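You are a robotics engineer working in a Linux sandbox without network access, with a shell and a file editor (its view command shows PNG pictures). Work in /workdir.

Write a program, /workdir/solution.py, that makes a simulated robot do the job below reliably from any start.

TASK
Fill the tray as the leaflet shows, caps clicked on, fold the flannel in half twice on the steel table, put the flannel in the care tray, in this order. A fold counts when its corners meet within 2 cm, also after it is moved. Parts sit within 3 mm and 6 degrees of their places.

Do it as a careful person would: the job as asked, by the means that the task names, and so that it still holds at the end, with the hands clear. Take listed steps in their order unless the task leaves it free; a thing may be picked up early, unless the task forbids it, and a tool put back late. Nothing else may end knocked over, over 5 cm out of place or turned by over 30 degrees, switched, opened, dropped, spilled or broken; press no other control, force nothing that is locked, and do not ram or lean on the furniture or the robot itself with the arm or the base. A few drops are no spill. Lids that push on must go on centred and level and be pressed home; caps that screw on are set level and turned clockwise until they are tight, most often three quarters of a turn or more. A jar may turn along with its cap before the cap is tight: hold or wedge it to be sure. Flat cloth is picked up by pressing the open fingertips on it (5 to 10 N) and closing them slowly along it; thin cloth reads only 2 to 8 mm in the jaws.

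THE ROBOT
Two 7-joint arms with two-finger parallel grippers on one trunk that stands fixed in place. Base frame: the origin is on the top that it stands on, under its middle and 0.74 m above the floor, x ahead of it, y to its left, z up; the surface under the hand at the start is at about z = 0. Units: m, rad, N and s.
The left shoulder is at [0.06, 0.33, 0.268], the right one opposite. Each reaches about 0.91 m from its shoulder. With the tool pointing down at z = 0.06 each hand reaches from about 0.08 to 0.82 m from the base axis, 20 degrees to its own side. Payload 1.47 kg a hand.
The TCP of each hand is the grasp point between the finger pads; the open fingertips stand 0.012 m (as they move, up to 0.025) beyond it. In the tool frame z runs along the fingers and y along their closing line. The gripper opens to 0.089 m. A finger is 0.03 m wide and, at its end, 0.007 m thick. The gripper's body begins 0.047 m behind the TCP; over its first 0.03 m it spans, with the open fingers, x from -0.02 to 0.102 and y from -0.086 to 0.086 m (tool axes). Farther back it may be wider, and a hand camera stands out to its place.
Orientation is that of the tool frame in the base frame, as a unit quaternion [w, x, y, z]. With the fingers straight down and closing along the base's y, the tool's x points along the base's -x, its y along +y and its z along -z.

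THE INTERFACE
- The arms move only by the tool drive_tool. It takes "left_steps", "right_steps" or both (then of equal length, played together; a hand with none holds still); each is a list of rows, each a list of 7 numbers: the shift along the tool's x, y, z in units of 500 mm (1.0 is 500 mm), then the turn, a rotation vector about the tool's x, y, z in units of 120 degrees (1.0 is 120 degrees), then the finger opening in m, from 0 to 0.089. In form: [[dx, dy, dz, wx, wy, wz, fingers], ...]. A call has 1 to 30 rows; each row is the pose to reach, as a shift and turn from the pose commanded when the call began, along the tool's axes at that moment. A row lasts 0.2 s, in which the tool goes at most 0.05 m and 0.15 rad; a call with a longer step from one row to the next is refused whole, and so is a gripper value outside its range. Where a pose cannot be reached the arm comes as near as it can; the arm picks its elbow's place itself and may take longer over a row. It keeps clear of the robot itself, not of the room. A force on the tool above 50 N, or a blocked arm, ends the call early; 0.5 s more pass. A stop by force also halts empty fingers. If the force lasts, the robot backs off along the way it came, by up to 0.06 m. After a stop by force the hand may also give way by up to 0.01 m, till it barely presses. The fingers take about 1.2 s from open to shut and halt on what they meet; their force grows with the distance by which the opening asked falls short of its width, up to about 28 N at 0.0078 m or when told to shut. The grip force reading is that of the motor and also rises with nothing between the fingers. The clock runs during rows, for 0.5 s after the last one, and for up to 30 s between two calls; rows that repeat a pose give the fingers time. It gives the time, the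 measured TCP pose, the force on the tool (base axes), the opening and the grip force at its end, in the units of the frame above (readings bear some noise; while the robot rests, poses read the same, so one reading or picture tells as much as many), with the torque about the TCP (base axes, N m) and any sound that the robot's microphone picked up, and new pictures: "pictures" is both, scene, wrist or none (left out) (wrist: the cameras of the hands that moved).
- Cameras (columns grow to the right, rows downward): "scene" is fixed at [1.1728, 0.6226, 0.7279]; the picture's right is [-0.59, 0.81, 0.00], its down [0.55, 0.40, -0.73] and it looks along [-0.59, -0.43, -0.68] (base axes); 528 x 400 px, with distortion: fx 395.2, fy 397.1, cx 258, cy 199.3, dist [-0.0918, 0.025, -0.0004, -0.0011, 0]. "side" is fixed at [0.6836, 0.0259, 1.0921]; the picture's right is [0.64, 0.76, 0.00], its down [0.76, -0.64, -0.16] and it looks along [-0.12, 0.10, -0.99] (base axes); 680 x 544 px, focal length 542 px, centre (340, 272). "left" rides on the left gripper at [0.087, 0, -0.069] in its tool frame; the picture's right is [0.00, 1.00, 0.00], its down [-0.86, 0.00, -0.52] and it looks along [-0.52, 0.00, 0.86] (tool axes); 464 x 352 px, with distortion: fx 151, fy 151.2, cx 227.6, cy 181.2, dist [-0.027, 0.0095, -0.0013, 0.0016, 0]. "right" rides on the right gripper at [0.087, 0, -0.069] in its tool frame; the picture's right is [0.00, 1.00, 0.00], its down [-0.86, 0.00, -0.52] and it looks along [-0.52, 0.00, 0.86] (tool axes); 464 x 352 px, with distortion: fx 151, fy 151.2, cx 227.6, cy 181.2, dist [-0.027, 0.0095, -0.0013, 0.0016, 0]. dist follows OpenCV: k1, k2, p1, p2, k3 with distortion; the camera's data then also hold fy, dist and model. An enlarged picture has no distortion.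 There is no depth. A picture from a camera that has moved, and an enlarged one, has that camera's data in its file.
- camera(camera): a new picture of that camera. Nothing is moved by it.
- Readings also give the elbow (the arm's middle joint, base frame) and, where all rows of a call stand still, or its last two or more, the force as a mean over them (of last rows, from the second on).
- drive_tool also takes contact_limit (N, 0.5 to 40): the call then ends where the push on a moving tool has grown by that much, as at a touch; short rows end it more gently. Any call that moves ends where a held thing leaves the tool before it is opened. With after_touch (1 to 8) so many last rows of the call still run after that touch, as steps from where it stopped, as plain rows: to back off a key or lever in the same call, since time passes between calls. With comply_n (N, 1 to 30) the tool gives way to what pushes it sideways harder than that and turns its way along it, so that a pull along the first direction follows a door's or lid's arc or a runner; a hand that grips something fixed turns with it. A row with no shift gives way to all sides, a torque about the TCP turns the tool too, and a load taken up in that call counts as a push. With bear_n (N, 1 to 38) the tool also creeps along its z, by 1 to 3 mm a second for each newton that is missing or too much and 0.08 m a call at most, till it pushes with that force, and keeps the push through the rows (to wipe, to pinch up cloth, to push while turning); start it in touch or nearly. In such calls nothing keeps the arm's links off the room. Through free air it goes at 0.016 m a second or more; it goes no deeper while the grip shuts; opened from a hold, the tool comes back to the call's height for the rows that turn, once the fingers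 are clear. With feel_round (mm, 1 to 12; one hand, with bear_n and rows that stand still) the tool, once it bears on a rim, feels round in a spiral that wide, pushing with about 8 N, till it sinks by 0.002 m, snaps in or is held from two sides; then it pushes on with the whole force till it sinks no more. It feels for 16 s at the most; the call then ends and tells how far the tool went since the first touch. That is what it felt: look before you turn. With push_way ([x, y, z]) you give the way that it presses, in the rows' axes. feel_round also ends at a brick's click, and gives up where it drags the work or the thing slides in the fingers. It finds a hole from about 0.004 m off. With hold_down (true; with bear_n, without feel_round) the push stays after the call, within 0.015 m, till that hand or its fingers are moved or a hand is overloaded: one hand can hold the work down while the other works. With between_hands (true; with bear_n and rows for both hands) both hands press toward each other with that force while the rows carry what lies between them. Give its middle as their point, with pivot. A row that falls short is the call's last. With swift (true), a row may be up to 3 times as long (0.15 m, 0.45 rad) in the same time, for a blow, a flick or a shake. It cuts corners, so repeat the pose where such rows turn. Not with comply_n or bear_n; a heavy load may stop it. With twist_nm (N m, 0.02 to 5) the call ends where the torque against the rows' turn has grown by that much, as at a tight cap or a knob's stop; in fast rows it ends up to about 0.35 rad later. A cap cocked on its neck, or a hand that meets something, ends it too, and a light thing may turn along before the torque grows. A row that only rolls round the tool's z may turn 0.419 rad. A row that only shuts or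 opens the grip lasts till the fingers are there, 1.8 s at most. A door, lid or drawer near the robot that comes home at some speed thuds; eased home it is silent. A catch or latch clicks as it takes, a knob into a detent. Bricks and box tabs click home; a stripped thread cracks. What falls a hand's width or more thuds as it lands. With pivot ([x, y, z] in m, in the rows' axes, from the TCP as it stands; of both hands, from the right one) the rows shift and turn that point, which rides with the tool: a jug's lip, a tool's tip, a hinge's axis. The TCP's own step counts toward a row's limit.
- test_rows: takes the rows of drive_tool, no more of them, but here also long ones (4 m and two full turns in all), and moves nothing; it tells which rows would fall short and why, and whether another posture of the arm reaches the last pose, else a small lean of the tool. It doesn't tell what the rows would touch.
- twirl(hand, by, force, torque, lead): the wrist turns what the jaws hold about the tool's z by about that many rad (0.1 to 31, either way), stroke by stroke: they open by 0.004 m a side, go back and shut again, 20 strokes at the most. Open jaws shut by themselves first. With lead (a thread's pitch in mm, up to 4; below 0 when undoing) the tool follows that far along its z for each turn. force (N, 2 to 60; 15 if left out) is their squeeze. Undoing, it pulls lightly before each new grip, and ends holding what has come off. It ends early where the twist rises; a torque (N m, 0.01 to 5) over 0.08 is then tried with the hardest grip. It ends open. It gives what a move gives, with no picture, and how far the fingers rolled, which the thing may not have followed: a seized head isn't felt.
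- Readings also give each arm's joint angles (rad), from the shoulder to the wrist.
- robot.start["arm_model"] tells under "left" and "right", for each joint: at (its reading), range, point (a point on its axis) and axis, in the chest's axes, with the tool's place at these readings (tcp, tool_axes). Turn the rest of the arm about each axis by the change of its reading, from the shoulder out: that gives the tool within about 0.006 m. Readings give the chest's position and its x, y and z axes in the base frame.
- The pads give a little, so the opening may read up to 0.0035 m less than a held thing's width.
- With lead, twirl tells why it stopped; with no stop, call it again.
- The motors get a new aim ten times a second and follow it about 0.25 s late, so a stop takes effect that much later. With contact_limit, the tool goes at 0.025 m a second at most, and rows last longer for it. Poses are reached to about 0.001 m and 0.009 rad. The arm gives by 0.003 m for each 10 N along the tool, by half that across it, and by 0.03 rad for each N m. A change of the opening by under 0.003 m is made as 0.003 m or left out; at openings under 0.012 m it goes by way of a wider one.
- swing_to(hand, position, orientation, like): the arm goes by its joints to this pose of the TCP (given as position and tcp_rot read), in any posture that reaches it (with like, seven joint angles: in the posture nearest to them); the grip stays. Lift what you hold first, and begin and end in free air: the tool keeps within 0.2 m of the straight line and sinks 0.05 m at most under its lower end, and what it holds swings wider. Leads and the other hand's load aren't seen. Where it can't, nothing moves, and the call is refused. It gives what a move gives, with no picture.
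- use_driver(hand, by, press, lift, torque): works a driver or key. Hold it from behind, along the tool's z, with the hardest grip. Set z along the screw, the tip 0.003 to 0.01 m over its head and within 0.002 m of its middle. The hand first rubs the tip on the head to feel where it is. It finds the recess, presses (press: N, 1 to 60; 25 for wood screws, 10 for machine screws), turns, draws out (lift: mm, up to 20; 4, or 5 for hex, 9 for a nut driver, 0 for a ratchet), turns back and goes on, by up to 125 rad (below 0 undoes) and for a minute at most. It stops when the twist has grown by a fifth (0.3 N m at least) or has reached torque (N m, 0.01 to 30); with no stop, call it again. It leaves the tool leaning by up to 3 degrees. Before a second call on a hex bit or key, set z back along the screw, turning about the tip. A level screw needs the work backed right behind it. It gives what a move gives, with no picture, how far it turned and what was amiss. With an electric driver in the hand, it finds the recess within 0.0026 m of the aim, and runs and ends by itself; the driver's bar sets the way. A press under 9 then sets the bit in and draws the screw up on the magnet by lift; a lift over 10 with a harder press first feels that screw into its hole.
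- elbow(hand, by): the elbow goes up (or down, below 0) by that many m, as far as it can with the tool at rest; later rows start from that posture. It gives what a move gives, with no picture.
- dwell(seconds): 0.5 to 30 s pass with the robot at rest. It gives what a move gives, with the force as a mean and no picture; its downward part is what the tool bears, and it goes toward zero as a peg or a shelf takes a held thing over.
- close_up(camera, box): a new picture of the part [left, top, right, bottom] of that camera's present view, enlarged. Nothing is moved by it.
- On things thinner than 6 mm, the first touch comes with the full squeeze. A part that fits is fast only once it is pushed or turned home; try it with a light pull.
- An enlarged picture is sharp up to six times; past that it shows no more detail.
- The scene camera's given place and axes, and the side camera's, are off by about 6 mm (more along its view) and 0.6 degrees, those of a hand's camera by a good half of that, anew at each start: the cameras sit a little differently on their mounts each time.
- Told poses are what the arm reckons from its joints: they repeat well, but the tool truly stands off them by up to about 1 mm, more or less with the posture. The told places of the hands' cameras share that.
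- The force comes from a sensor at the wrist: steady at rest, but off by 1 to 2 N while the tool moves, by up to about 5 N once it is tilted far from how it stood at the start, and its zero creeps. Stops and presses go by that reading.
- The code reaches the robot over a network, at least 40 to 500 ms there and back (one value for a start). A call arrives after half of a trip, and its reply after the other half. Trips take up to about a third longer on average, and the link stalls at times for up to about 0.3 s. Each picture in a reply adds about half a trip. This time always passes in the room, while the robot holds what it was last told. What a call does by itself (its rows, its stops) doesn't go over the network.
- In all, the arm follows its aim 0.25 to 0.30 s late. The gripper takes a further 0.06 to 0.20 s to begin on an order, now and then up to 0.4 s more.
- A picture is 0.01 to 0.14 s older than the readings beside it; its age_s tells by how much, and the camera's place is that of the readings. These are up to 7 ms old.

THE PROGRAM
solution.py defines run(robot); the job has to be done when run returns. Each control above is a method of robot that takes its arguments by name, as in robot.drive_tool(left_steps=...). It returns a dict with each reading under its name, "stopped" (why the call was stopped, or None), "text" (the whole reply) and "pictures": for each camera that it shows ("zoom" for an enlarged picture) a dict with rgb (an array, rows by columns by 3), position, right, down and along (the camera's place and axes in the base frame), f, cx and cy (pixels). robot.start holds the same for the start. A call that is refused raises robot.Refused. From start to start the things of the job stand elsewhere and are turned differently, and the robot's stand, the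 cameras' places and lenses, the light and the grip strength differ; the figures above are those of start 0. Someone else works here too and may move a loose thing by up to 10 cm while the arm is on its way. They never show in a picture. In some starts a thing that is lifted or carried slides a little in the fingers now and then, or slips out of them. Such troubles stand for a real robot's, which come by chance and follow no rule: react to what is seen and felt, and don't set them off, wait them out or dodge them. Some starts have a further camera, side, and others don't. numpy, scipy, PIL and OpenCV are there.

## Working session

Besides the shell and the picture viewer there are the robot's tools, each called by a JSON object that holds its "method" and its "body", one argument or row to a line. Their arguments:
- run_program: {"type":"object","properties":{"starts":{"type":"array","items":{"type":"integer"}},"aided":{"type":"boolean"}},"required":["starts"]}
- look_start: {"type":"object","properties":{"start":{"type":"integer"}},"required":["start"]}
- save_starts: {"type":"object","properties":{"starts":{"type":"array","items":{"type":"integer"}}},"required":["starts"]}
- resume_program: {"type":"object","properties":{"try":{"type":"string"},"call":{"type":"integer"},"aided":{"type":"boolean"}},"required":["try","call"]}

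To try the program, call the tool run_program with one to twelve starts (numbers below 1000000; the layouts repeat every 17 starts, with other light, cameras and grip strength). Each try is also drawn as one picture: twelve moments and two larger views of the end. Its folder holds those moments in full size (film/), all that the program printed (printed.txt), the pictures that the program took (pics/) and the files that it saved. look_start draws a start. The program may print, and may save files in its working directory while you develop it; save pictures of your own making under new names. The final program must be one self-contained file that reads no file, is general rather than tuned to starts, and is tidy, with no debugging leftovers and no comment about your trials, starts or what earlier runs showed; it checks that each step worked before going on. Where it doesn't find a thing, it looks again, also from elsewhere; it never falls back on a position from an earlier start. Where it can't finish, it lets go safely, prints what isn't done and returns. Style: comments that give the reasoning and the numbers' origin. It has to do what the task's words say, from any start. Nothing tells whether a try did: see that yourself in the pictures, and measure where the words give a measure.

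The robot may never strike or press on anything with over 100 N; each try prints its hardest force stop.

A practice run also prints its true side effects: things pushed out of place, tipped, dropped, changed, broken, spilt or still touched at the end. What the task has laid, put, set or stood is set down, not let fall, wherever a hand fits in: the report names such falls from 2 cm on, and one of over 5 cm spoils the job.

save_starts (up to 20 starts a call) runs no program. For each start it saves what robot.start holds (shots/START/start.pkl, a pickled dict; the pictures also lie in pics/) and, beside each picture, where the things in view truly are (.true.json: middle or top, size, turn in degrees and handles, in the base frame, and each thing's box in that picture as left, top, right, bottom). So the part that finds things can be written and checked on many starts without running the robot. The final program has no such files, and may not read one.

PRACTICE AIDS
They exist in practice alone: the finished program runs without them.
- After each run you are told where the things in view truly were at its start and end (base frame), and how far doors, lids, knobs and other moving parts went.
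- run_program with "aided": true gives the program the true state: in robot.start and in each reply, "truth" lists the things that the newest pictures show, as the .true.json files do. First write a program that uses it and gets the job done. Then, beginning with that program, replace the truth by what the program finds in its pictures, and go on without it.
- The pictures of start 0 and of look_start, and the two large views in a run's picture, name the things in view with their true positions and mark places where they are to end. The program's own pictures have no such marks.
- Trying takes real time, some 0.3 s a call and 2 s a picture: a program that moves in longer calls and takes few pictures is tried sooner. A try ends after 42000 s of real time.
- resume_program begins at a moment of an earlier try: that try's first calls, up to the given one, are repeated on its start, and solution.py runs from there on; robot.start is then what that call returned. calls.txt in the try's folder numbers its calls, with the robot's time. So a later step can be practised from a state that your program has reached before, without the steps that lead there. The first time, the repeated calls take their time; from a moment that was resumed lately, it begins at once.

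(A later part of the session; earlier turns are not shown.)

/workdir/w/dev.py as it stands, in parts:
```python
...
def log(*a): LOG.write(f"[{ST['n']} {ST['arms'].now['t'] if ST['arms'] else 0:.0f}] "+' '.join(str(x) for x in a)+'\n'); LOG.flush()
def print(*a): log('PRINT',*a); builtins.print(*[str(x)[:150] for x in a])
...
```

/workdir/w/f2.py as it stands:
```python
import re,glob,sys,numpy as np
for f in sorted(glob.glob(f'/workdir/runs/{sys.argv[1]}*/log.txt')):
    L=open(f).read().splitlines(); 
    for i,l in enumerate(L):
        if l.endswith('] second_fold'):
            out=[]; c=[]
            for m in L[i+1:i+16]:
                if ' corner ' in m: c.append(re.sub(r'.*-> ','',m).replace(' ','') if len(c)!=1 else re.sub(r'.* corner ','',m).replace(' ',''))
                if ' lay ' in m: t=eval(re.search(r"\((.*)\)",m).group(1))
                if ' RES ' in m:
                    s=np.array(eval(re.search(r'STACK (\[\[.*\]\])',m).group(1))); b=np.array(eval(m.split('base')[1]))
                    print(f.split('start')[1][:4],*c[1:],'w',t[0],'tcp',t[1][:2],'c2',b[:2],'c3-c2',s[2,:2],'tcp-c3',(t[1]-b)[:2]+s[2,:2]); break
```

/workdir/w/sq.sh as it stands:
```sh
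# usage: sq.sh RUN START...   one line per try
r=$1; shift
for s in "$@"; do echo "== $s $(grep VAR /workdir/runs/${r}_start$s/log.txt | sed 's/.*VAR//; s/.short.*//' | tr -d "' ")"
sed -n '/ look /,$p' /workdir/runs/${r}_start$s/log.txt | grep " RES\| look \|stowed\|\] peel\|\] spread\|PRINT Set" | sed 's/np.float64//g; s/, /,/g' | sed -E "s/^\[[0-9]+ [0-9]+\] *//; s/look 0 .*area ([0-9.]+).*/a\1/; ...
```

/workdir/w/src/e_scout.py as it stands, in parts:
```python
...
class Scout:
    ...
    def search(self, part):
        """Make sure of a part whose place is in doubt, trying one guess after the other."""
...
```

{"method": "run_program", "body": {
  "starts": [699,709,712,716,726,729,733,743,746,750,760,763],
  "aided": true
}}

```text
start 699: the program ran to its end; ended at 353 s after 189 calls; force stops 0; side effects: none; picture: runs/021_start699/film.png
truly, at the start (base frame, m): antiseptic spray bottle middle [0.715, 0.514, 0.042], turned 46.0 degrees; mouth drops bottle middle [0.543, 0.5, 0.036], turned 46.0 degrees; wound gel jar middle [0.57, 0.446, 0.026], turned 104.0 degrees; wound powder shaker middle [0.834, 0.405, 0.033], turned 36.0 degrees; swab tube middle [0.625, 0.37, 0.038], turned 36.0 degrees; orange cap middle [0.676, 0.386, 0.013], turned 70.0 degrees; blue cap middle [0.726, 0.344, 0.012], turned -106.0 degrees; white cap middle [0.639, 0.123, 0.008], turned 57.0 degrees; yellow cap middle [0.578, 0.025, 0.009], turned 6.0 degrees; red cap middle [0.716, 0.232, 0.01], turned -109.0 degrees; flannel middle [0.32, -0.075, 0.019], its own corners [[0.244, -0.137, 0.003], [0.302, -0.046, 0.003], [0.379, 0.071, 0.032], [0.381, -0.187, 0.003]], 38% lying open; steel table top [0.322, 0.244, 0.0], turned 45.0 degrees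; care tray inside top [0.448, 0.21, 0.004], turned 144.0 degrees; leaflet middle [0.369, 0.562, 0.133], turned 46.0 degrees; care tray middle [0.464, 0.232, 0.017], turned 144.0 degrees
truly, at the end (base frame, m): antiseptic spray bottle middle [0.715, 0.514, 0.042], turned 46.0 degrees; mouth drops bottle middle [0.543, 0.5, 0.036], turned 46.0 degrees; wound gel jar middle [0.57, 0.446, 0.026], turned 104.0 degrees; wound powder shaker middle [0.834, 0.405, 0.033], turned 36.0 degrees; swab tube middle [0.625, 0.37, 0.038], turned 36.0 degrees; orange cap middle [0.676, 0.386, 0.013], turned 70.0 degrees; blue cap middle [0.726, 0.344, 0.012], turned -106.0 degrees; white cap middle [0.639, 0.123, 0.008], turned 57.0 degrees; yellow cap middle [0.578, 0.025, 0.009], turned 6.0 degrees; red cap middle [0.716, 0.232, 0.01], turned -109.0 degrees; flannel middle [0.284, -0.125, 0.013], its own corners [[0.284, -0.224, 0.015], [0.274, -0.222, 0.026], [0.29, -0.21, 0.034], [0.281, -0.22, 0.01]], 26% lying open; steel table top [0.322, 0.244, 0.0], turned 45.0 degrees; care tray inside top [0.448, 0.21, 0.004], turned 144.0 degrees
CRASH :
                             ~~~~~~~~~~~~^^^^^^^
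  File "solution.py", line 2205, in stow
    raise RuntimeError('end')
RuntimeError: end

start 709: the program ran to its end; ended at 388 s after 191 calls; force stops 0; side effects: none; picture: runs/021_start709/film.png
truly, at the start (base frame, m): antiseptic spray bottle middle [0.662, 0.192, 0.042], turned -55.0 degrees; mouth drops bottle middle [0.783, 0.526, 0.036], turned 175.0 degrees; wound gel jar middle [0.746, 0.248, 0.026], turned 41.0 degrees; wound powder shaker middle [0.703, 0.496, 0.033], turned 51.0 degrees; swab tube middle [0.742, 0.44, 0.038], turned 66.0 degrees; orange cap middle [0.712, 0.401, 0.013], turned -41.0 degrees; blue cap middle [0.79, 0.328, 0.012], turned -38.0 degrees; white cap middle [0.649, 0.118, 0.008], turned -142.0 degrees; yellow cap middle [0.485, 0.128, 0.009], turned -78.0 degrees; red cap middle [0.575, 0.119, 0.01], turned -66.0 degrees; flannel middle [0.323, -0.04, 0.018], its own corners [[0.292, -0.132, 0.003], [0.296, -0.014, 0.003], [0.292, 0.108, 0.003], [0.432, -0.098, 0.003]], 37% lying open; steel table top [0.322, 0.244, 0.0], turned 45.0 degrees; care tray inside top [0.513, 0.336, 0.004], turned 45.0 degrees; leaflet middle [0.323, 0.49, 0.133], turned 41.0 degrees; care tray middle [0.532, 0.316, 0.017], turned 45.0 degrees
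truly, at the end (base frame, m): antiseptic spray bottle middle [0.662, 0.192, 0.042], turned -55.0 degrees; mouth drops bottle middle [0.783, 0.526, 0.036], turned 175.0 degrees; wound gel jar middle [0.746, 0.248, 0.026], turned 41.0 degrees; wound powder shaker middle [0.703, 0.496, 0.033], turned 51.0 degrees; swab tube middle [0.742, 0.44, 0.038], turned 66.0 degrees; orange cap middle [0.712, 0.401, 0.013], turned -41.0 degrees; blue cap middle [0.79, 0.328, 0.012], turned -38.0 degrees; white cap middle [0.649, 0.118, 0.008], turned -142.0 degrees; yellow cap middle [0.485, 0.128, 0.009], turned -78.0 degrees; red cap middle [0.575, 0.119, 0.01], turned -66.0 degrees; flannel middle [0.349, -0.077, 0.014], its own corners [[0.35, -0.173, 0.007], [0.336, -0.175, 0.003], [0.35, -0.171, 0.024], [0.359, -0.163, 0.003]], 26% lying open; steel table top [0.322, 0.244, 0.0], turned 45.0 degrees; care tray inside top [0.513, 0.336, 0.004], turned 45.0 degrees
CRASH :
                             ~~~~~~~~~~~~^^^^^^^
  File "solution.py", line 2205, in stow
    raise RuntimeError('end')
RuntimeError: end

start 712: the program ran to its end; ended at 339 s after 190 calls; force stops 0; side effects: none; picture: runs/021_start712/film.png
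truly, at the start (base frame, m): antiseptic spray bottle middle [0.691, 0.483, 0.042], turned -80.0 degrees; mouth drops bottle middle [0.48, 0.486, 0.036], turned 65.0 degrees; wound gel jar middle [0.743, 0.545, 0.026], turned -175.0 degrees; wound powder shaker middle [0.602, 0.493, 0.033], turned -94.0 degrees; swab tube middle [0.662, 0.353, 0.038], turned 160.0 degrees; orange cap middle [0.757, 0.33, 0.013], turned 4.0 degrees; blue cap middle [0.691, 0.191, 0.012], turned -132.0 degrees; white cap middle [0.548, 0.018, 0.008], turned -9.0 degrees; yellow cap middle [0.608, 0.07, 0.009], turned 92.0 degrees; red cap middle [0.649, 0.128, 0.01], turned -67.0 degrees; flannel middle [0.243, -0.001, 0.017], its own corners [[0.22, -0.106, 0.003], [0.211, 0.021, 0.003], [0.193, 0.143, 0.003], [0.383, -0.012, 0.003]], 40% lying open; steel table top [0.322, 0.244, 0.0], turned 45.0 degrees; care tray inside top [0.436, 0.267, 0.004], turned 52.0 degrees; leaflet middle [0.3, 0.528, 0.133], turned 52.0 degrees; care tray middle [0.458, 0.25, 0.017], turned 52.0 degrees
truly, at the end (base frame, m): antiseptic spray bottle middle [0.691, 0.483, 0.042], turned -80.0 degrees; mouth drops bottle middle [0.48, 0.486, 0.036], turned 65.0 degrees; wound gel jar middle [0.743, 0.545, 0.026], turned -175.0 degrees; wound powder shaker middle [0.602, 0.493, 0.033], turned -94.0 degrees; swab tube middle [0.662, 0.353, 0.038], turned 160.0 degrees; orange cap middle [0.757, 0.33, 0.013], turned 4.0 degrees; blue cap middle [0.691, 0.191, 0.012], turned -132.0 degrees; white cap middle [0.548, 0.018, 0.008], turned -9.0 degrees; yellow cap middle [0.608, 0.07, 0.009], turned 92.0 degrees; red cap middle [0.649, 0.128, 0.01], turned -67.0 degrees; flannel middle [0.285, -0.099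, 0.013], its own corners [[0.3, -0.198, 0.018], [0.295, -0.197, 0.026], [0.304, -0.189, 0.033], [0.305, -0.185, 0.004]], 26% lying open; steel table top [0.322, 0.244, 0.0], turned 45.0 degrees; care tray inside top [0.436, 0.267, 0.004], turned 52.0 degrees; care tray middle [0.458, 0.25, 0.017], turned 52.0 degrees
CRASH :
                             ~~~~~~~~~~~~^^^^^^^
  File "solution.py", line 2205, in stow
    raise RuntimeError('end')
RuntimeError: end

start 716: the program ran to its end; ended at 396 s after 189 calls; force stops 0; side effects: none; picture: runs/021_start716/film.png
truly, at the start (base frame, m): antiseptic spray bottle middle [0.715, 0.514, 0.042], turned 46.0 degrees; mouth drops bottle middle [0.543, 0.5, 0.036], turned 46.0 degrees; wound gel jar middle [0.57, 0.446, 0.026], turned 104.0 degrees; wound powder shaker middle [0.834, 0.405, 0.033], turned 36.0 degrees; swab tube middle [0.625, 0.37, 0.038], turned 36.0 degrees; orange cap middle [0.676, 0.386, 0.013], turned 70.0 degrees; blue cap middle [0.726, 0.344, 0.012], turned -106.0 degrees; white cap middle [0.639, 0.123, 0.008], turned 57.0 degrees; yellow cap middle [0.578, 0.025, 0.009], turned 6.0 degrees; red cap middle [0.716, 0.232, 0.01], turned -109.0 degrees; flannel middle [0.32, -0.075, 0.019], its own corners [[0.244, -0.137, 0.003], [0.302, -0.046, 0.003], [0.379, 0.071, 0.032], [0.381, -0.187, 0.003]], 38% lying open; steel table top [0.322, 0.244, 0.0], turned 45.0 degrees; care tray inside top [0.448, 0.21, 0.004], turned 144.0 degrees; leaflet middle [0.369, 0.562, 0.133], turned 46.0 degrees; care tray middle [0.464, 0.232, 0.017], turned 144.0 degrees
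truly, at the end (base frame, m): antiseptic spray bottle middle [0.715, 0.514, 0.042], turned 46.0 degrees; mouth drops bottle middle [0.543, 0.5, 0.036], turned 46.0 degrees; wound gel jar middle [0.57, 0.446, 0.026], turned 104.0 degrees; wound powder shaker middle [0.834, 0.405, 0.033], turned 36.0 degrees; swab tube middle [0.625, 0.37, 0.038], turned 36.0 degrees; orange cap middle [0.676, 0.386, 0.013], turned 70.0 degrees; blue cap middle [0.726, 0.344, 0.012], turned -106.0 degrees; white cap middle [0.639, 0.123, 0.008], turned 57.0 degrees; yellow cap middle [0.578, 0.025, 0.009], turned 6.0 degrees; red cap middle [0.716, 0.232, 0.01], turned -109.0 degrees; flannel middle [0.284, -0.114, 0.012], its own corners [[0.286, -0.213, 0.003], [0.271, -0.218, 0.003], [0.265, -0.213, 0.018], [0.378, -0.167, 0.01]], 32% lying open; steel table top [0.322, 0.244, 0.0], turned 45.0 degrees; care tray inside top [0.448, 0.21, 0.004], turned 144.0 degrees
CRASH :
                             ~~~~~~~~~~~~^^^^^^^
  File "solution.py", line 2205, in stow
    raise RuntimeError('end')
RuntimeError: end

start 726: the program ran to its end; ended at 337 s after 189 calls; force stops 0; side effects: none; picture: runs/021_start726/film.png
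truly, at the start (base frame, m): antiseptic spray bottle middle [0.662, 0.192, 0.042], turned -55.0 degrees; mouth drops bottle middle [0.783, 0.526, 0.036], turned 175.0 degrees; wound gel jar middle [0.746, 0.248, 0.026], turned 41.0 degrees; wound powder shaker middle [0.703, 0.496, 0.033], turned 51.0 degrees; swab tube middle [0.742, 0.44, 0.038], turned 66.0 degrees; orange cap middle [0.712, 0.401, 0.013], turned -41.0 degrees; blue cap middle [0.79, 0.328, 0.012], turned -38.0 degrees; white cap middle [0.649, 0.118, 0.008], turned -142.0 degrees; yellow cap middle [0.485, 0.128, 0.009], turned -78.0 degrees; red cap middle [0.575, 0.119, 0.01], turned -66.0 degrees; flannel middle [0.323, -0.04, 0.018], its own corners [[0.292, -0.132, 0.003], [0.296, -0.014, 0.003], [0.292, 0.108, 0.003], [0.432, -0.098, 0.003]], 37% lying open; steel table top [0.322, 0.244, 0.0], turned 45.0 degrees; care tray inside top [0.513, 0.336, 0.004], turned 45.0 degrees; leaflet middle [0.323, 0.49, 0.133], turned 41.0 degrees; care tray middle [0.532, 0.316, 0.017], turned 45.0 degrees
truly, at the end (base frame, m): antiseptic spray bottle middle [0.662, 0.192, 0.042], turned -55.0 degrees; mouth drops bottle middle [0.783, 0.526, 0.036], turned 175.0 degrees; wound gel jar middle [0.746, 0.248, 0.026], turned 41.0 degrees; wound powder shaker middle [0.703, 0.496, 0.033], turned 51.0 degrees; swab tube middle [0.742, 0.44, 0.038], turned 66.0 degrees; orange cap middle [0.712, 0.401, 0.013], turned -41.0 degrees; blue cap middle [0.79, 0.328, 0.012], turned -38.0 degrees; white cap middle [0.649, 0.118, 0.008], turned -142.0 degrees; yellow cap middle [0.485, 0.128, 0.009], turned -78.0 degrees; red cap middle [0.575, 0.119, 0.01], turned -66.0 degrees; flannel middle [0.349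, -0.07, 0.015], its own corners [[0.347, -0.171, 0.005], [0.323, -0.157, 0.006], [0.33, -0.157, 0.031], [0.351, -0.157, 0.005]], 26% lying open; steel table top [0.322, 0.244, 0.0], turned 45.0 degrees; care tray inside top [0.513, 0.336, 0.004], turned 45.0 degrees
CRASH :
                             ~~~~~~~~~~~~^^^^^^^
  File "solution.py", line 2205, in stow
    raise RuntimeError('end')
RuntimeError: end

start 729: the program ran to its end; ended at 351 s after 190 calls; force stops 0; side effects: none; picture: runs/021_start729/film.png
truly, at the start (base frame, m): antiseptic spray bottle middle [0.691, 0.483, 0.042], turned -80.0 degrees; mouth drops bottle middle [0.48, 0.486, 0.036], turned 65.0 degrees; wound gel jar middle [0.743, 0.545, 0.026], turned -175.0 degrees; wound powder shaker middle [0.602, 0.493, 0.033], turned -94.0 degrees; swab tube middle [0.662, 0.353, 0.038], turned 160.0 degrees; orange cap middle [0.757, 0.33, 0.013], turned 4.0 degrees; blue cap middle [0.691, 0.191, 0.012], turned -132.0 degrees; white cap middle [0.548, 0.018, 0.008], turned -9.0 degrees; yellow cap middle [0.608, 0.07, 0.009], turned 92.0 degrees; red cap middle [0.649, 0.128, 0.01], turned -67.0 degrees; flannel middle [0.243, -0.001, 0.017], its own corners [[0.22, -0.106, 0.003], [0.211, 0.021, 0.003], [0.193, 0.143, 0.003], [0.383, -0.012, 0.003]], 40% lying open; steel table top [0.322, 0.244, 0.0], turned 45.0 degrees; care tray inside top [0.436, 0.267, 0.004], turned 52.0 degrees; leaflet middle [0.3, 0.528, 0.133], turned 52.0 degrees; care tray middle [0.458, 0.25, 0.017], turned 52.0 degrees
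truly, at the end (base frame, m): antiseptic spray bottle middle [0.691, 0.483, 0.042], turned -80.0 degrees; mouth drops bottle middle [0.48, 0.486, 0.036], turned 65.0 degrees; wound gel jar middle [0.743, 0.545, 0.026], turned -175.0 degrees; wound powder shaker middle [0.602, 0.493, 0.033], turned -94.0 degrees; swab tube middle [0.662, 0.353, 0.038], turned 160.0 degrees; orange cap middle [0.757, 0.33, 0.013], turned 4.0 degrees; blue cap middle [0.691, 0.191, 0.012], turned -132.0 degrees; white cap middle [0.548, 0.018, 0.008], turned -9.0 degrees; yellow cap middle [0.608, 0.07, 0.009], turned 92.0 degrees; red cap middle [0.649, 0.128, 0.01], turned -67.0 degrees; flannel middle [0.307, -0.111, 0.013], its own corners [[0.287, -0.212, 0.009], [0.288, -0.209, 0.019], [0.292, -0.199, 0.029], [0.29, -0.199, 0.003]], 26% lying open; steel table top [0.322, 0.244, 0.0], turned 45.0 degrees; care tray inside top [0.436, 0.267, 0.004], turned 52.0 degrees; care tray middle [0.458, 0.25, 0.017], turned 52.0 degrees
CRASH :
                             ~~~~~~~~~~~~^^^^^^^
  File "solution.py", line 2205, in stow
    raise RuntimeError('end')
RuntimeError: end

start 733: the program ran to its end; ended at 385 s after 189 calls; force stops 0; side effects: none; picture: runs/021_start733/film.png
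truly, at the start (base frame, m): antiseptic spray bottle middle [0.715, 0.514, 0.042], turned 46.0 degrees; mouth drops bottle middle [0.543, 0.5, 0.036], turned 46.0 degrees; wound gel jar middle [0.57, 0.446, 0.026], turned 104.0 degrees; wound powder shaker middle [0.834, 0.405, 0.033], turned 36.0 degrees; swab tube middle [0.625, 0.37, 0.038], turned 36.0 degrees; orange cap middle [0.676, 0.386, 0.013], turned 70.0 degrees; blue cap middle [0.726, 0.344, 0.012], turned -106.0 degrees; white cap middle [0.639, 0.123, 0.008], turned 57.0 degrees; yellow cap middle [0.578, 0.025, 0.009], turned 6.0 degrees; red cap middle [0.716, 0.232, 0.01], turned -109.0 degrees; flannel middle [0.32, -0.075, 0.019], its own corners [[0.244, -0.137, 0.003], [0.302, -0.046, 0.003], [0.379, 0.071, 0.032], [0.381, -0.187, 0.003]], 38% lying open; steel table top [0.322, 0.244, 0.0], turned 45.0 degrees; care tray inside top [0.448, 0.21, 0.004], turned 144.0 degrees; leaflet middle [0.369, 0.562, 0.133], turned 46.0 degrees; care tray middle [0.464, 0.232, 0.017], turned 144.0 degrees
truly, at the end (base frame, m): antiseptic spray bottle middle [0.715, 0.514, 0.042], turned 46.0 degrees; mouth drops bottle middle [0.543, 0.5, 0.036], turned 46.0 degrees; wound gel jar middle [0.57, 0.446, 0.026], turned 104.0 degrees; wound powder shaker middle [0.834, 0.405, 0.033], turned 36.0 degrees; swab tube middle [0.625, 0.37, 0.038], turned 36.0 degrees; orange cap middle [0.676, 0.386, 0.013], turned 70.0 degrees; blue cap middle [0.726, 0.344, 0.012], turned -106.0 degrees; white cap middle [0.639, 0.123, 0.008], turned 57.0 degrees; yellow cap middle [0.578, 0.025, 0.009], turned 6.0 degrees; red cap middle [0.716, 0.232, 0.01], turned -109.0 degrees; flannel middle [0.295, -0.122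, 0.014], its own corners [[0.293, -0.215, 0.005], [0.291, -0.223, 0.008], [0.294, -0.222, 0.022], [0.303, -0.206, 0.003]], 25% lying open; steel table top [0.322, 0.244, 0.0], turned 45.0 degrees; care tray inside top [0.448, 0.21, 0.004], turned 144.0 degrees
CRASH :
                             ~~~~~~~~~~~~^^^^^^^
  File "solution.py", line 2205, in stow
    raise RuntimeError('end')
RuntimeError: end

start 743: the program ran to its end; ended at 334 s after 189 calls; force stops 0; side effects: none; picture: runs/021_start743/film.png
truly, at the start (base frame, m): antiseptic spray bottle middle [0.662, 0.192, 0.042], turned -55.0 degrees; mouth drops bottle middle [0.783, 0.526, 0.036], turned 175.0 degrees; wound gel jar middle [0.746, 0.248, 0.026], turned 41.0 degrees; wound powder shaker middle [0.703, 0.496, 0.033], turned 51.0 degrees; swab tube middle [0.742, 0.44, 0.038], turned 66.0 degrees; orange cap middle [0.712, 0.401, 0.013], turned -41.0 degrees; blue cap middle [0.79, 0.328, 0.012], turned -38.0 degrees; white cap middle [0.649, 0.118, 0.008], turned -142.0 degrees; yellow cap middle [0.485, 0.128, 0.009], turned -78.0 degrees; red cap middle [0.575, 0.119, 0.01], turned -66.0 degrees; flannel middle [0.323, -0.04, 0.018], its own corners [[0.292, -0.132, 0.003], [0.296, -0.014, 0.003], [0.292, 0.108, 0.003], [0.432, -0.098, 0.003]], 37% lying open; steel table top [0.322, 0.244, 0.0], turned 45.0 degrees; care tray inside top [0.513, 0.336, 0.004], turned 45.0 degrees; leaflet middle [0.323, 0.49, 0.133], turned 41.0 degrees; care tray middle [0.532, 0.316, 0.017], turned 45.0 degrees
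truly, at the end (base frame, m): antiseptic spray bottle middle [0.662, 0.192, 0.042], turned -55.0 degrees; mouth drops bottle middle [0.783, 0.526, 0.036], turned 175.0 degrees; wound gel jar middle [0.746, 0.248, 0.026], turned 41.0 degrees; wound powder shaker middle [0.703, 0.496, 0.033], turned 51.0 degrees; swab tube middle [0.742, 0.44, 0.038], turned 66.0 degrees; orange cap middle [0.712, 0.401, 0.013], turned -41.0 degrees; blue cap middle [0.79, 0.328, 0.012], turned -38.0 degrees; white cap middle [0.649, 0.118, 0.008], turned -142.0 degrees; yellow cap middle [0.485, 0.128, 0.009], turned -78.0 degrees; red cap middle [0.575, 0.119, 0.01], turned -66.0 degrees; flannel middle [0.35, -0.067, 0.016], its own corners [[0.342, -0.163, 0.003], [0.332, -0.17, 0.004], [0.338, -0.171, 0.016], [0.377, -0.144, 0.003]], 26% lying open; steel table top [0.322, 0.244, 0.0], turned 45.0 degrees; care tray inside top [0.513, 0.336, 0.004], turned 45.0 degrees
CRASH :
                             ~~~~~~~~~~~~^^^^^^^
  File "solution.py", line 2205, in stow
    raise RuntimeError('end')
RuntimeError: end

start 746: the program ran to its end; ended at 382 s after 187 calls; force stops 0; side effects: none; picture: runs/021_start746/film.png
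truly, at the start (base frame, m): antiseptic spray bottle middle [0.691, 0.483, 0.042], turned -80.0 degrees; mouth drops bottle middle [0.48, 0.486, 0.036], turned 65.0 degrees; wound gel jar middle [0.743, 0.545, 0.026], turned -175.0 degrees; wound powder shaker middle [0.602, 0.493, 0.033], turned -94.0 degrees; swab tube middle [0.662, 0.353, 0.038], turned 160.0 degrees; orange cap middle [0.757, 0.33, 0.013], turned 4.0 degrees; blue cap middle [0.691, 0.191, 0.012], turned -132.0 degrees; white cap middle [0.548, 0.018, 0.008], turned -9.0 degrees; yellow cap middle [0.608, 0.07, 0.009], turned 92.0 degrees; red cap middle [0.649, 0.128, 0.01], turned -67.0 degrees; flannel middle [0.243, -0.001, 0.017], its own corners [[0.22, -0.106, 0.003], [0.211, 0.021, 0.003], [0.193, 0.143, 0.003], [0.383, -0.012, 0.003]], 40% lying open; steel table top [0.322, 0.244, 0.0], turned 45.0 degrees; care tray inside top [0.436, 0.267, 0.004], turned 52.0 degrees; leaflet middle [0.3, 0.528, 0.133], turned 52.0 degrees; care tray middle [0.458, 0.25, 0.017], turned 52.0 degrees
truly, at the end (base frame, m): antiseptic spray bottle middle [0.691, 0.483, 0.042], turned -80.0 degrees; mouth drops bottle middle [0.48, 0.486, 0.036], turned 65.0 degrees; wound gel jar middle [0.743, 0.545, 0.026], turned -175.0 degrees; wound powder shaker middle [0.602, 0.493, 0.033], turned -94.0 degrees; swab tube middle [0.662, 0.353, 0.038], turned 160.0 degrees; orange cap middle [0.757, 0.33, 0.013], turned 4.0 degrees; blue cap middle [0.691, 0.191, 0.012], turned -132.0 degrees; white cap middle [0.548, 0.018, 0.008], turned -9.0 degrees; yellow cap middle [0.608, 0.07, 0.009], turned 92.0 degrees; red cap middle [0.649, 0.128, 0.01], turned -67.0 degrees; flannel middle [0.302, -0.111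, 0.012], its own corners [[0.298, -0.211, 0.006], [0.292, -0.211, 0.01], [0.3, -0.207, 0.025], [0.305, -0.202, 0.003]], 26% lying open; steel table top [0.322, 0.244, 0.0], turned 45.0 degrees; care tray inside top [0.436, 0.267, 0.004], turned 52.0 degrees; care tray middle [0.458, 0.25, 0.017], turned 52.0 degrees
CRASH :
                             ~~~~~~~~~~~~^^^^^^^
  File "solution.py", line 2205, in stow
    raise RuntimeError('end')
RuntimeError: end

start 750: the program ran to its end; ended at 337 s after 189 calls; force stops 0; side effects: none; picture: runs/021_start750/film.png
truly, at the start (base frame, m): antiseptic spray bottle middle [0.715, 0.514, 0.042], turned 46.0 degrees; mouth drops bottle middle [0.543, 0.5, 0.036], turned 46.0 degrees; wound gel jar middle [0.57, 0.446, 0.026], turned 104.0 degrees; wound powder shaker middle [0.834, 0.405, 0.033], turned 36.0 degrees; swab tube middle [0.625, 0.37, 0.038], turned 36.0 degrees; orange cap middle [0.676, 0.386, 0.013], turned 70.0 degrees; blue cap middle [0.726, 0.344, 0.012], turned -106.0 degrees; white cap middle [0.639, 0.123, 0.008], turned 57.0 degrees; yellow cap middle [0.578, 0.025, 0.009], turned 6.0 degrees; red cap middle [0.716, 0.232, 0.01], turned -109.0 degrees; flannel middle [0.32, -0.075, 0.019], its own corners [[0.244, -0.137, 0.003], [0.302, -0.046, 0.003], [0.379, 0.071, 0.032], [0.381, -0.187, 0.003]], 38% lying open; steel table top [0.322, 0.244, 0.0], turned 45.0 degrees; care tray inside top [0.448, 0.21, 0.004], turned 144.0 degrees; leaflet middle [0.369, 0.562, 0.133], turned 46.0 degrees; care tray middle [0.464, 0.232, 0.017], turned 144.0 degrees
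truly, at the end (base frame, m): antiseptic spray bottle middle [0.715, 0.514, 0.042], turned 46.0 degrees; mouth drops bottle middle [0.543, 0.5, 0.036], turned 46.0 degrees; wound gel jar middle [0.57, 0.446, 0.026], turned 104.0 degrees; wound powder shaker middle [0.834, 0.405, 0.033], turned 36.0 degrees; swab tube middle [0.625, 0.37, 0.038], turned 36.0 degrees; orange cap middle [0.676, 0.386, 0.013], turned 70.0 degrees; blue cap middle [0.726, 0.344, 0.012], turned -106.0 degrees; white cap middle [0.639, 0.123, 0.008], turned 57.0 degrees; yellow cap middle [0.578, 0.025, 0.009], turned 6.0 degrees; red cap middle [0.716, 0.232, 0.01], turned -109.0 degrees; flannel middle [0.284, -0.122, 0.012], its own corners [[0.278, -0.218, 0.003], [0.277, -0.221, 0.009], [0.277, -0.223, 0.017], [0.302, -0.206, 0.004]], 27% lying open; steel table top [0.322, 0.244, 0.0], turned 45.0 degrees; care tray inside top [0.448, 0.21, 0.004], turned 144.0 degrees
CRASH :
                             ~~~~~~~~~~~~^^^^^^^
  File "solution.py", line 2205, in stow
    raise RuntimeError('end')
RuntimeError: end

start 760: the program ran to its end; ended at 363 s after 190 calls; force stops 0; side effects: none; picture: runs/021_start760/film.png
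truly, at the start (base frame, m): antiseptic spray bottle middle [0.662, 0.192, 0.042], turned -55.0 degrees; mouth drops bottle middle [0.783, 0.526, 0.036], turned 175.0 degrees; wound gel jar middle [0.746, 0.248, 0.026], turned 41.0 degrees; wound powder shaker middle [0.703, 0.496, 0.033], turned 51.0 degrees; swab tube middle [0.742, 0.44, 0.038], turned 66.0 degrees; orange cap middle [0.712, 0.401, 0.013], turned -41.0 degrees; blue cap middle [0.79, 0.328, 0.012], turned -38.0 degrees; white cap middle [0.649, 0.118, 0.008], turned -142.0 degrees; yellow cap middle [0.485, 0.128, 0.009], turned -78.0 degrees; red cap middle [0.575, 0.119, 0.01], turned -66.0 degrees; flannel middle [0.323, -0.04, 0.018], its own corners [[0.292, -0.132, 0.003], [0.296, -0.014, 0.003], [0.292, 0.108, 0.003], [0.432, -0.098, 0.003]], 37% lying open; steel table top [0.322, 0.244, 0.0], turned 45.0 degrees; care tray inside top [0.513, 0.336, 0.004], turned 45.0 degrees; leaflet middle [0.323, 0.49, 0.133], turned 41.0 degrees
truly, at the end (base frame, m): antiseptic spray bottle middle [0.662, 0.192, 0.042], turned -55.0 degrees; mouth drops bottle middle [0.783, 0.526, 0.036], turned 175.0 degrees; wound gel jar middle [0.746, 0.248, 0.026], turned 41.0 degrees; wound powder shaker middle [0.703, 0.496, 0.033], turned 51.0 degrees; swab tube middle [0.742, 0.44, 0.038], turned 66.0 degrees; orange cap middle [0.712, 0.401, 0.013], turned -41.0 degrees; blue cap middle [0.79, 0.328, 0.012], turned -38.0 degrees; white cap middle [0.649, 0.118, 0.008], turned -142.0 degrees; yellow cap middle [0.485, 0.128, 0.009], turned -78.0 degrees; red cap middle [0.575, 0.119, 0.01], turned -66.0 degrees; flannel middle [0.341, -0.071, 0.013], its own corners [[0.353, -0.161, 0.021],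 [0.342, -0.167, 0.017], [0.343, -0.167, 0.034], [0.35, -0.154, 0.012]], 26% lying open; steel table top [0.322, 0.244, 0.0], turned 45.0 degrees; care tray inside top [0.513, 0.336, 0.004], turned 45.0 degrees
CRASH :
                             ~~~~~~~~~~~~^^^^^^^
  File "solution.py", line 2205, in stow
    raise RuntimeError('end')
RuntimeError: end

start 763: the program ran to its end; ended at 353 s after 191 calls; force stops 0; side effects: none; picture: runs/021_start763/film.png
truly, at the start (base frame, m): antiseptic spray bottle middle [0.691, 0.483, 0.042], turned -80.0 degrees; mouth drops bottle middle [0.48, 0.486, 0.036], turned 65.0 degrees; wound gel jar middle [0.743, 0.545, 0.026], turned -175.0 degrees; wound powder shaker middle [0.602, 0.493, 0.033], turned -94.0 degrees; swab tube middle [0.662, 0.353, 0.038], turned 160.0 degrees; orange cap middle [0.757, 0.33, 0.013], turned 4.0 degrees; blue cap middle [0.691, 0.191, 0.012], turned -132.0 degrees; white cap middle [0.548, 0.018, 0.008], turned -9.0 degrees; yellow cap middle [0.608, 0.07, 0.009], turned 92.0 degrees; red cap middle [0.649, 0.128, 0.01], turned -67.0 degrees; flannel middle [0.243, -0.001, 0.017], its own corners [[0.22, -0.106, 0.003], [0.211, 0.021, 0.003], [0.193, 0.143, 0.003], [0.383, -0.012, 0.003]], 40% lying open; steel table top [0.322, 0.244, 0.0], turned 45.0 degrees; care tray inside top [0.436, 0.267, 0.004], turned 52.0 degrees; leaflet middle [0.3, 0.528, 0.133], turned 52.0 degrees; care tray middle [0.458, 0.25, 0.017], turned 52.0 degrees
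truly, at the end (base frame, m): antiseptic spray bottle middle [0.691, 0.483, 0.042], turned -80.0 degrees; mouth drops bottle middle [0.48, 0.486, 0.036], turned 65.0 degrees; wound gel jar middle [0.743, 0.545, 0.026], turned -175.0 degrees; wound powder shaker middle [0.602, 0.493, 0.033], turned -94.0 degrees; swab tube middle [0.662, 0.353, 0.038], turned 160.0 degrees; orange cap middle [0.757, 0.33, 0.013], turned 4.0 degrees; blue cap middle [0.691, 0.191, 0.012], turned -132.0 degrees; white cap middle [0.548, 0.018, 0.008], turned -9.0 degrees; yellow cap middle [0.608, 0.07, 0.009], turned 92.0 degrees; red cap middle [0.649, 0.128, 0.01], turned -67.0 degrees; flannel middle [0.293, -0.103, 0.014], its own corners [[0.302, -0.201, 0.006], [0.304, -0.199, 0.014], [0.308, -0.198, 0.028], [0.3, -0.191, 0.005]], 25% lying open; steel table top [0.322, 0.244, 0.0], turned 45.0 degrees; care tray inside top [0.436, 0.267, 0.004], turned 52.0 degrees; care tray middle [0.458, 0.25, 0.017], turned 52.0 degrees
CRASH :
                             ~~~~~~~~~~~~^^^^^^^
  File "solution.py", line 2205, in stow
    raise RuntimeError('end')
RuntimeError: end
```

```bash
cd /workdir/w; cat > tv.py <<'E'
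import re,glob,sys,numpy as np
np.set_printoptions(linewidth=200,precision=1,suppress=True)
R={}
for run in sys.argv[1:]:
  for f in sorted(glob.glob(f'/workdir/runs/{run}*/log.txt')):
    prev=None; var=None; st=f.split('start')[1][:3]; k=0
    for l in open(f).read().splitlines():
        if ' MOVE ' in l: var=l.split()[-1]; k+=1
        if ' take ' in l: tk=re.search(r"\((0\.\d+)",l).group(1)
        if ' lay ' in l: w=re.search(r"\((0\.\d+)",l); w=w and w.group(1)
        if ' RES ' in l and 'STACK' in l:
            s=np.array(eval(re.search(r'STACK (\[\[.*\]\])',l).group(1)))
            if var and prev is not None: R.setdefault(var,[]).append((st,k,prev,s,tk,w))
            prev=s; var=None
        elif ' RES ' in l and var: print('lost',st,var,k); prev=None
for v in sorted(R):
    print(v)
    for st,k,p,s,tk,w in R[v]: print(' ',st,k,'out',p[:,0],'+',(s-p)[:,0],' side',p[:,1],'+',(s-p)[:,1],'z',s[:,2],tk[2:],w[2:])
    D=np.array([(s-p)[:,:2] for _,_,p,s,_,_ in R[v]]); print('  mean',D.mean(0).T.ravel(),'sd',D.std(0).T.ravel())
E
python3 tv.py 021; N=6 bash sq.sh 021 699 709 712 716 726 729 733 743 746 750 760 763 | cut -c1-260
```

```text
lost 716 E 5
A
  699 1 out [-2  9 -6] + [-2 -1 -1]  side [  4  -6 -10] + [0 0 2] z [ 7  9 23] 0125 0125
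  712 2 out [-2  2 -6] + [5 4 0]  side [ 2 -1  1] + [-3 -5 -3] z [ 5 12 22] 014 014
  716 4 out [11 27 26] + [-2 -2 -3]  side [ 1  0 -8] + [-2 -2 -2] z [ 3  0 13] 0128 0124
  726 5 out [ 9 19 11] + [4 1 4]  side [  8 -15 -13] + [-1 -5 -2] z [ 0  1 26] 0128 0124
  729 3 out [ 4  3 -6] + [4 9 8]  side [ 2  4 -7] + [-1 -6 -2] z [ 4 13 21] 0128 0128
  733 3 out [ 5 15  8] + [-2 -5 -7]  side [3 2 1] + [ 4 -1  2] z [ 5  7 23] 0157 0157
  746 5 out [ 8 16  9] + [ 3  0 -2]  side [6 2 4] + [-5 -5 -4] z [ 3  7 22] 0133 0127
  750 1 out [-1  3 -3] + [2 2 3]  side [2 1 1] + [-3 -5 -1] z [ 6 11 18] 0155 0155
  760 2 out [ 0 11 14] + [ 0  0 -4]  side [  1  -4 -11] + [0 0 1] z [ 6  8 18] 0132 0124
  763 4 out [12 18 16] + [ -1  -9 -10]  side [12 10  8] + [-10  -9  -3] z [ 1  8 24] 0123 012
  mean [ 1.1 -0.1 -1.2 -2.1 -3.8 -1.2] sd [2.7 4.6 5.  3.5 2.8 2. ]
B
  699 5 out [ -1   6 -13] + [2 0 0]  side [ 3 -4 -1] + [2 0 0] z [ 5 16 24] 0122 0122
  709 1 out [-3 13 -1] + [ 0 -2  0]  side [ 8 -1 -2] + [-2 -4  0] z [ 5  3 22] 0136 0136
  716 3 out [ 3 18 18] + [8 9 8]  side [ 3  1 -6] + [-2 -1 -2] z [ 3  0 14] 0116 0116
  726 2 out [-2 13  9] + [ 1 -3 -4]  side [ 6 -4 -6] + [-2 -6 -3] z [ 6  8 22] 0139 0128
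  729 5 out [ 6 11  3] + [ 5 -3 -4]  side [ 4  1 -8] + [3 5 9] z [ 6 16 26] 0113 0113
  743 4 out [-6  2  2] + [12 13  9]  side [13  9 12] + [-2 -3 -5] z [ 3  4 21] 0115 0111
  746 3 out [ 2 13  4] + [9 6 8]  side [13  8  7] + [-10 -10  -6] z [ 7 11 24] 0133 0104
  750 5 out [16 26 23] + [9 2 7]  side [ 3 -1  0] + [-11  -6  -6] z [-1  5 13] 0101 0097
  760 1 out [-1 14 17] + [ 1 -3 -3]  side [  4  -3 -11] + [-3 -1  0] z [ 6  6 15] 0164 016
  763 2 out [-1  1 -3] + [2 3 4]  side [ 3  1 -1] + [-2 -3 -3] z [ 6 11 24] 0131 0127
  mean [ 4.9  2.2  2.5 -2.9 -2.9 -1.6] sd [4.1 5.3 5.  4.2 3.9 4.2]
C
  699 4 out [ 1 10 -6] + [-2 -4 -7]  side [ 3 -3 -3] + [ 0 -1  2] z [ 5 16 25] 0115 0115
  709 4 out [ 4 18  4] + [3 0 2]  side [ -1 -11  -5] + [-3 -3  1] z [ 7  5 23] 0087 0087
  712 1 out [-5  0 -8] + [3 2 2]  side [ 1 -3 -6] + [1 2 7] z [ 7 15 24] 0108 0113
  726 3 out [-1 10  5] + [6 3 3]  side [  4 -10  -9] + [ 1 -1 -2] z [ 7 12 25] 0133 0133
  729 2 out [ -1  -4 -16] + [ 5  7 10]  side [ 1  1 -7] + [1 3 0] z [ 8 15 21] 0104 0107
  733 4 out [ 3 10  1] + [ 4  9 10]  side [7 1 3] + [-6 -3 -1] z [ 6  6 22] 0143 0143
  743 5 out [ 6 15 11] + [32 35 36]  side [11  6  7] + [-22 -19 -15] z [ 0  1 13] 0144 0141
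  746 1 out [-6  0 -6] + [2 8 6]  side [8 6 1] + [ 3 -2  3] z [ 7 14 24] 0104 0104
  750 3 out [-1  6  0] + [11 11 14]  side [-1 -6 -3] + [ 0  0 -3] z [ 6  9 20] 0137 0137
  mean [ 7.1  7.9  8.4 -2.8 -2.7 -0.9] sd [ 9.4 10.6 11.3  7.2  6.1  5.7]
D
  699 3 out [ 0 13 -2] + [ 1 -3 -4]  side [ 4 -5 -5] + [-1  2  2] z [ 6 17 27] 0131 0131
  709 2 out [-3 11 -1] + [ 2  2 -1]  side [ 6 -5 -2] + [-7  0 -3] z [ 7 12 25] 0131 0131
  712 5 out [13 21  8] + [ 0 -5 -4]  side [  4 -10  -4] + [ 2 11  6] z [14 22 29] 012 0124
  716 1 out [-4 16 15] + [5 1 1]  side [ 7  3 -9] + [-2  3  3] z [ 4  5 24] 0124 0128
  729 4 out [ 8 12  2] + [-2 -1  1]  side [ 1 -2 -9] + [3 3 1] z [ 4 15 23] 0116 0116
  733 2 out [ 1 13  8] + [4 2 0]  side [ 2  1 -4] + [1 1 5] z [ 5  9 24] 0147 0143
  743 1 out [-6  2  1] + [1 4 0]  side [10  5  2] + [11 18 19] z [-1  6 19] 0148 0144
  746 4 out [11 19 12] + [-3 -3 -3]  side [ 3 -2  1] + [3 4 3] z [ 7 13 22] 0133 0133
  760 3 out [ 0 11 10] + [3 2 0]  side [  1  -4 -10] + [-1  0  6] z [ 5 10 18] 0132 0132
  763 5 out [11  9  6] + [-5 -6 -7]  side [2 1 5] + [6 7 6] z [ 1  9 23] 0141 0137
  mean [ 0.6 -0.7 -1.7  1.5  4.9  4.8] sd [3.  3.2 2.5 4.6 5.4 5.4]
E
  699 2 out [-4  8 -7] + [4 5 5]  side [ 4 -6 -8] + [0 1 3] z [ 7  9 22] 0093 0093
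  709 3 out [-1 13 -2] + [5 5 6]  side [-1 -5 -5] + [ 0 -6  0] z [ 6 11 21] 0085 008
  712 4 out [ 6 12 -1] + [7 9 9]  side [ -6 -11  -8] + [10  1  4] z [ 8 13 22] 0092 0092
  726 1 out [-6  8  5] + [4 5 4]  side [  6  -4 -12] + [0 0 6] z [ 8  9 22] 0088 0083
  733 1 out [-1  8  4] + [2 5 4]  side [ 1  0 -9] + [1 1 5] z [ 6  9 22] 0084 008
  743 2 out [-5  6  1] + [-4 -8 -4]  side [21 23 21] + [ -6 -10  -5] z [ 1  4 22] 0089 0089
  746 2 out [-4  8  0] + [6 5 4]  side [11  4  4] + [2 4 3] z [10 16 26] 0083 0083
  750 4 out [10 17 14] + [6 9 9]  side [-1 -6 -6] + [4 5 6] z [ 9 14 24] 008 0076
  760 5 out [ 1 11  7] + [2 4 7]  side [ 2 -5 -4] + [5 9 8] z [ 9  5 22] 0084 008
  763 3 out [1 4 1] + [11 14 15]  side [ 1 -2 -4] + [11 12 12] z [ 7 11 27] 0076 0076
  mean [4.3 5.3 5.9 2.7 1.7 4.2] sd [3.7 5.3 4.6 4.8 6.1 4.3]
F
  709 5 out [ 7 18  6] + [6 7 6]  side [ -4 -14  -4] + [5 6 3] z [ 4  0 21] 0131 0131
  712 3 out [ 3  6 -6] + [3 6 5]  side [-1 -6 -2] + [-5 -5 -6] z [ 6  9 23] 014 014
  716 2 out [ 1 17 16] + [2 1 2]  side [ 5  6 -6] + [-2 -5  0] z [ 4  1 18] 0104 0104
  726 4 out [ 5 13  8] + [4 6 3]  side [  5 -11 -11] + [ 3 -4 -2] z [ 3  7 22] 0121 0124
  729 1 out [ -1  -8 -14] + [ 0  4 -2]  side [ 2  4 -7] + [-1 -3  0] z [ 6 12 21] 0119 0119
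  733 5 out [ 7 19 11] + [6 2 7]  side [ 1 -2  2] + [-2  5  3] z [ 2  5 19] 0143 0143
  743 3 out [-9 -2 -3] + [3 4 5]  side [15 13 16] + [-2 -4 -4] z [ 1  3 20] 0129 0126
  750 2 out [1 5 0] + [-2  1  0]  side [-1 -4  0] + [ 0 -2 -3] z [ 6  9 19] 0145 0145
  760 4 out [ 3 13 10] + [-2 -2 -3]  side [ 0 -4 -4] + [ 2 -1  0] z [ 6  9 20] 0124 0115
  763 1 out [-3  1 -3] + [2 0 0]  side [3 2 0] + [ 0 -1 -1] z [ 6 11 21] 0116 0116
  mean [ 2.2  2.9  2.3 -0.2 -1.4 -1. ] sd [2.7 2.8 3.3 2.7 3.7 2.7]
== 699 0{askew:{left:0.014,right:-0.004},
a0.38|spread|a0.99|F1 [[13,3,8],[-2,1,19]] u15|l1[292,146,302,148]|F2 [[-2,4,6],[9,-6,9],[-6,-10,22]] max 15 u13|
== 709 1{askew:{left:0.014,right:-0.004},
a0.36|spread|a0.99|F1 [[11,5,9],[-4,6,16]] u95|l1[289,146,304,152]|F2 [[-3,8,5],[13,-1,7],[-1,-2,20]] max 18 u50|
== 712 2{askew:{left:0.014,right:-0.004},
a0.39|spread|a0.99|F1 [[16,6,9],[-5,-4,20]] u45|l1[292,147,301,146]|F2 [[-5,1,8],[0,-3,13],[-8,-6,24]] max 10 u33|
== 716 3{askew:{left:0.018,right:-0.004},
a0.38|spread|a0.99|F1 [[18,8,13],[-2,5,15]] u18|l1[292,148,303,153]|F2 [[-4,7,4],[16,3,4],[15,-9,20]] max 25 u35|
== 726 4{askew:{left:0.018,right:-0.004},
a0.36|spread|a0.99|F1 [[21,8,6],[-4,3,17]] u95|l1[288,145,304,150]|F2 [[-6,6,8],[8,-4,9],[5,-12,18]] max 21 u76|
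== 729 5{askew:{left:0.018,right:-0.004},
a0.39|spread|a0.99|F1 [[19,13,10],[-1,-1,17]] u40|l1[294,148,302,151]|F2 [[-1,2,7],[-8,4,14],[-14,-7,21]] max 16 u18|
== 733 6{askew:{left:0.014,right:-0.004},
a0.38|spread|a0.99|F1 [[17,8,10],[-1,-1,15]] u23|l1[292,151,304,148]|F2 [[-1,1,5],[8,0,9],[4,-9,20]] max 11 u34|
== 743 7{askew:{left:0.014,right:-0.004},
a0.36|spread|a0.99|F1 [[19,5,12],[-6,7,18]] u95|l1[289,145,302,151]|F2 [[-6,10,5],[2,5,10],[1,2,19]] max 11 u76|
== 746 8{askew:{left:0.014,right:-0.004},
a0.39|spread|a0.99|F1 [[13,8,10],[-6,3,20]] u47|l1[291,146,303,152]|F2 [[-6,8,6],[0,6,10],[-6,1,21]] max 10 u35|
== 750 9{askew:{left:0.018,right:-0.004},
a0.38|spread|a0.99|F1 [[20,6,12],[-1,1,18]] u18|l1[293,146,302,147]|F2 [[-1,2,5],[3,1,11],[-3,1,18]] max 6 u29|
== 760 10{askew:{left:0.018,right:-0.004},
a0.35|spread|a0.98|F1 [[20,1,12],[0,1,16]] u92|l1[291,144,302,148]|F2 [[-1,4,6],[14,-3,7],[17,-11,14]] max 23 u83|
== 763 11{askew:{left:0.018,right:-0.004},
a0.39|spread|a0.98|F1 [[17,6,8],[-3,-1,19]] u42|l1[291,144,301,151]|F2 [[-3,3,5],[1,2,11],[-3,0,22]] max 4 u30|
```

```bash
cd /workdir/w; python3 f2.py 021; for s in 716 760; do sed -n '/\] second_fold/,/ RES /p' ../runs/021_start$s/log.txt | cut -c1-200; done
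```

```text
699/ [21,42]->[16,43] [11,42] w 0.0096 tcp [71, 112] c2 [13 41] c3-c2 [ -6 -10] tcp-c3 [52 61]
709/ [75,31]->[62,30] [55,30] [50,29] w 0.008 tcp [106, 104] c2 [50 36] c3-c2 [-1 -2] tcp-c3 [55 66]
712/ [27,45]->[31,42] [31,42] w 0.0071 tcp [84, 116] c2 [33 41] c3-c2 [-8 -6] tcp-c3 [43 69]
716/ [20,33]->[27,28] [32,26] w 0.0088 tcp [81, 100] c2 [35 31] c3-c2 [15 -9] tcp-c3 [61 60]
726/ [76,35]->[75,32] [72,29] w 0.0083 tcp [125, 107] c2 [76 31] c3-c2 [  5 -12] tcp-c3 [54 64]
729/ [21,36]->[19,36] [16,37] w 0.0072 tcp [70, 110] c2 [18 38] c3-c2 [-14  -7] tcp-c3 [38 65]
733/ [19,38]->[28,38] [25,39] w 0.0073 tcp [80, 111] c2 [34 38] c3-c2 [ 4 -9] tcp-c3 [50 64]
743/ [76,23]->[76,20] [76,17] w 0.0081 tcp [124, 96] c2 [76 27] c3-c2 [1 2] tcp-c3 [49 71]
746/ [30,32]->[34,33] [34,33] w 0.0125 tcp [84, 108] c2 [35 39] c3-c2 [-6  1] tcp-c3 [43 70]
750/ [20,38]->[28,39] [28,39] w 0.0071 tcp [82, 111] c2 [29 39] c3-c2 [-3  1] tcp-c3 [50 73]
760/ [68,30]->[71,30] [72,30] w 0.008 tcp [118, 105] c2 [83 29] c3-c2 [ 17 -11] tcp-c3 [52 65]
763/ [24,37]->[29,39] [29,39] w 0.0127 tcp [80, 112] c2 [30 40] c3-c2 [-3  0] tcp-c3 [47 72]
[80 194] second_fold
[82 197]  corner [309, 31] -> [310, 32]
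[87 209]  take ['second_fold'] {'left': (0.0088, [255, 105, 87], -0.6)}
[89 212]  corner [20, 33] -> [27, 28]
[91 214]  corner [27, 28] -> [32, 26]
[91 214]  lay {'left': (0.0088, [81, 100, 53])}
[92 214]  shot over [[38, 26, 15], [45, 48, 63], [90, 48, 38], [35, 31, 3]] 0.24 0.072
[96 220]  shot laid [[40, 24, 7], [20, 29, 7], [21, 41, 23], [35, 31, 3]] 0.27 0.036
[96 220]  RES ['second_fold'] STACK [[-4, 7, 4], [16, 3, 4], [15, -9, 20]] max 25 base [35, 31, 3]
[81 175] second_fold
[83 178]  corner [378, 53] -> [379, 51]
[88 188]  take ['second_fold'] {'left': (0.008, [287, 117, 51], 0.3)}
[90 192]  corner [68, 30] -> [71, 30]
[92 193]  corner [71, 30] -> [72, 30]
[92 193]  lay {'left': (0.008, [118, 105, 54])}
[93 193]  shot over [[83, 27, 14], [86, 49, 58], [151, 64, 50], [83, 29, 3]] 0.24 0.071
[97 199]  shot laid [[83, 26, 9], [69, 32, 10], [66, 41, 17], [83, 29, 3]] 0.26 0.035
[97 199]  RES ['second_fold'] STACK [[-1, 4, 6], [14, -3, 7], [17, -11, 14]] max 23 base [83, 29, 3]
```

```bash
cd /workdir/w; cat vs.py; ls ../runs/021_start760 | head -12 | tr '\n' ' '; python3 f2.py 019
```

```text
import sys,glob,cv2,numpy as np; sys.path.insert(0,'/workdir/w'); from dat import sheet
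run,starts,tags=sys.argv[1],sys.argv[2].split(','),sys.argv[3].split(','); ims=[]
for s in starts:
    for t in tags:
        f=sorted(glob.glob(f'/workdir/runs/{run}_start{s}/v_*{t}.png')); im=cv2.imread(f[0])[...,::-1].copy() if f else np.zeros((400,528,3),np.uint8)
        cv2.putText(im,s+' '+t,(5,22),0,.8,(255,255,0),2); ims.append(im)
sheet(ims,int(sys.argv[5]) if len(sys.argv)>5 else len(tags),'/tmp/a.png',float(sys.argv[4]) if len(sys.argv)>4 else .6)
calls.txt data.pkl film film.png log.txt pics printed.txt solution.py state_100.pkl state_115.pkl state_118.pkl state_133.pkl 681/ [71,33]->[72,37] [71,37] w 0.0077 tcp [122, 111] c2 [75 36] c3-c2 [-9 -4] tcp-c3 [38 71]
682/ [19,18]->[17,19] [17,18] w 0.0083 tcp [59, 98] c2 [17 22] c3-c2 [ 2 -6] tcp-c3 [44 70]
683/ [75,36]->[79,35] [80,35] w 0.0103 tcp [130, 109] c2 [81 38] c3-c2 [-3 -4] tcp-c3 [46 67]
685/ [81,44]->[76,44] [72,44] w 0.0083 tcp [131, 116] c2 [69 45] c3-c2 [-11   1] tcp-c3 [51 72]
688/ [72,17]->[74,17] [74,17] w 0.0086 tcp [123, 92] c2 [71 17] c3-c2 [ 6 -2] tcp-c3 [58 73]
690/ [74,21]->[68,23] [61,24] w 0.0083 tcp [119, 96] c2 [59 35] c3-c2 [-20   8] tcp-c3 [40 69]
693/ [16,33]->[12,32] [12,32] w 0.0088 tcp [62, 108] c2 [14 32] c3-c2 [-8 -6] tcp-c3 [40 70]
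696/ [77,39]->[72,36] [67,33] w 0.0087 tcp [123, 109] c2 [69 33] c3-c2 [-8 -1] tcp-c3 [46 75]
```

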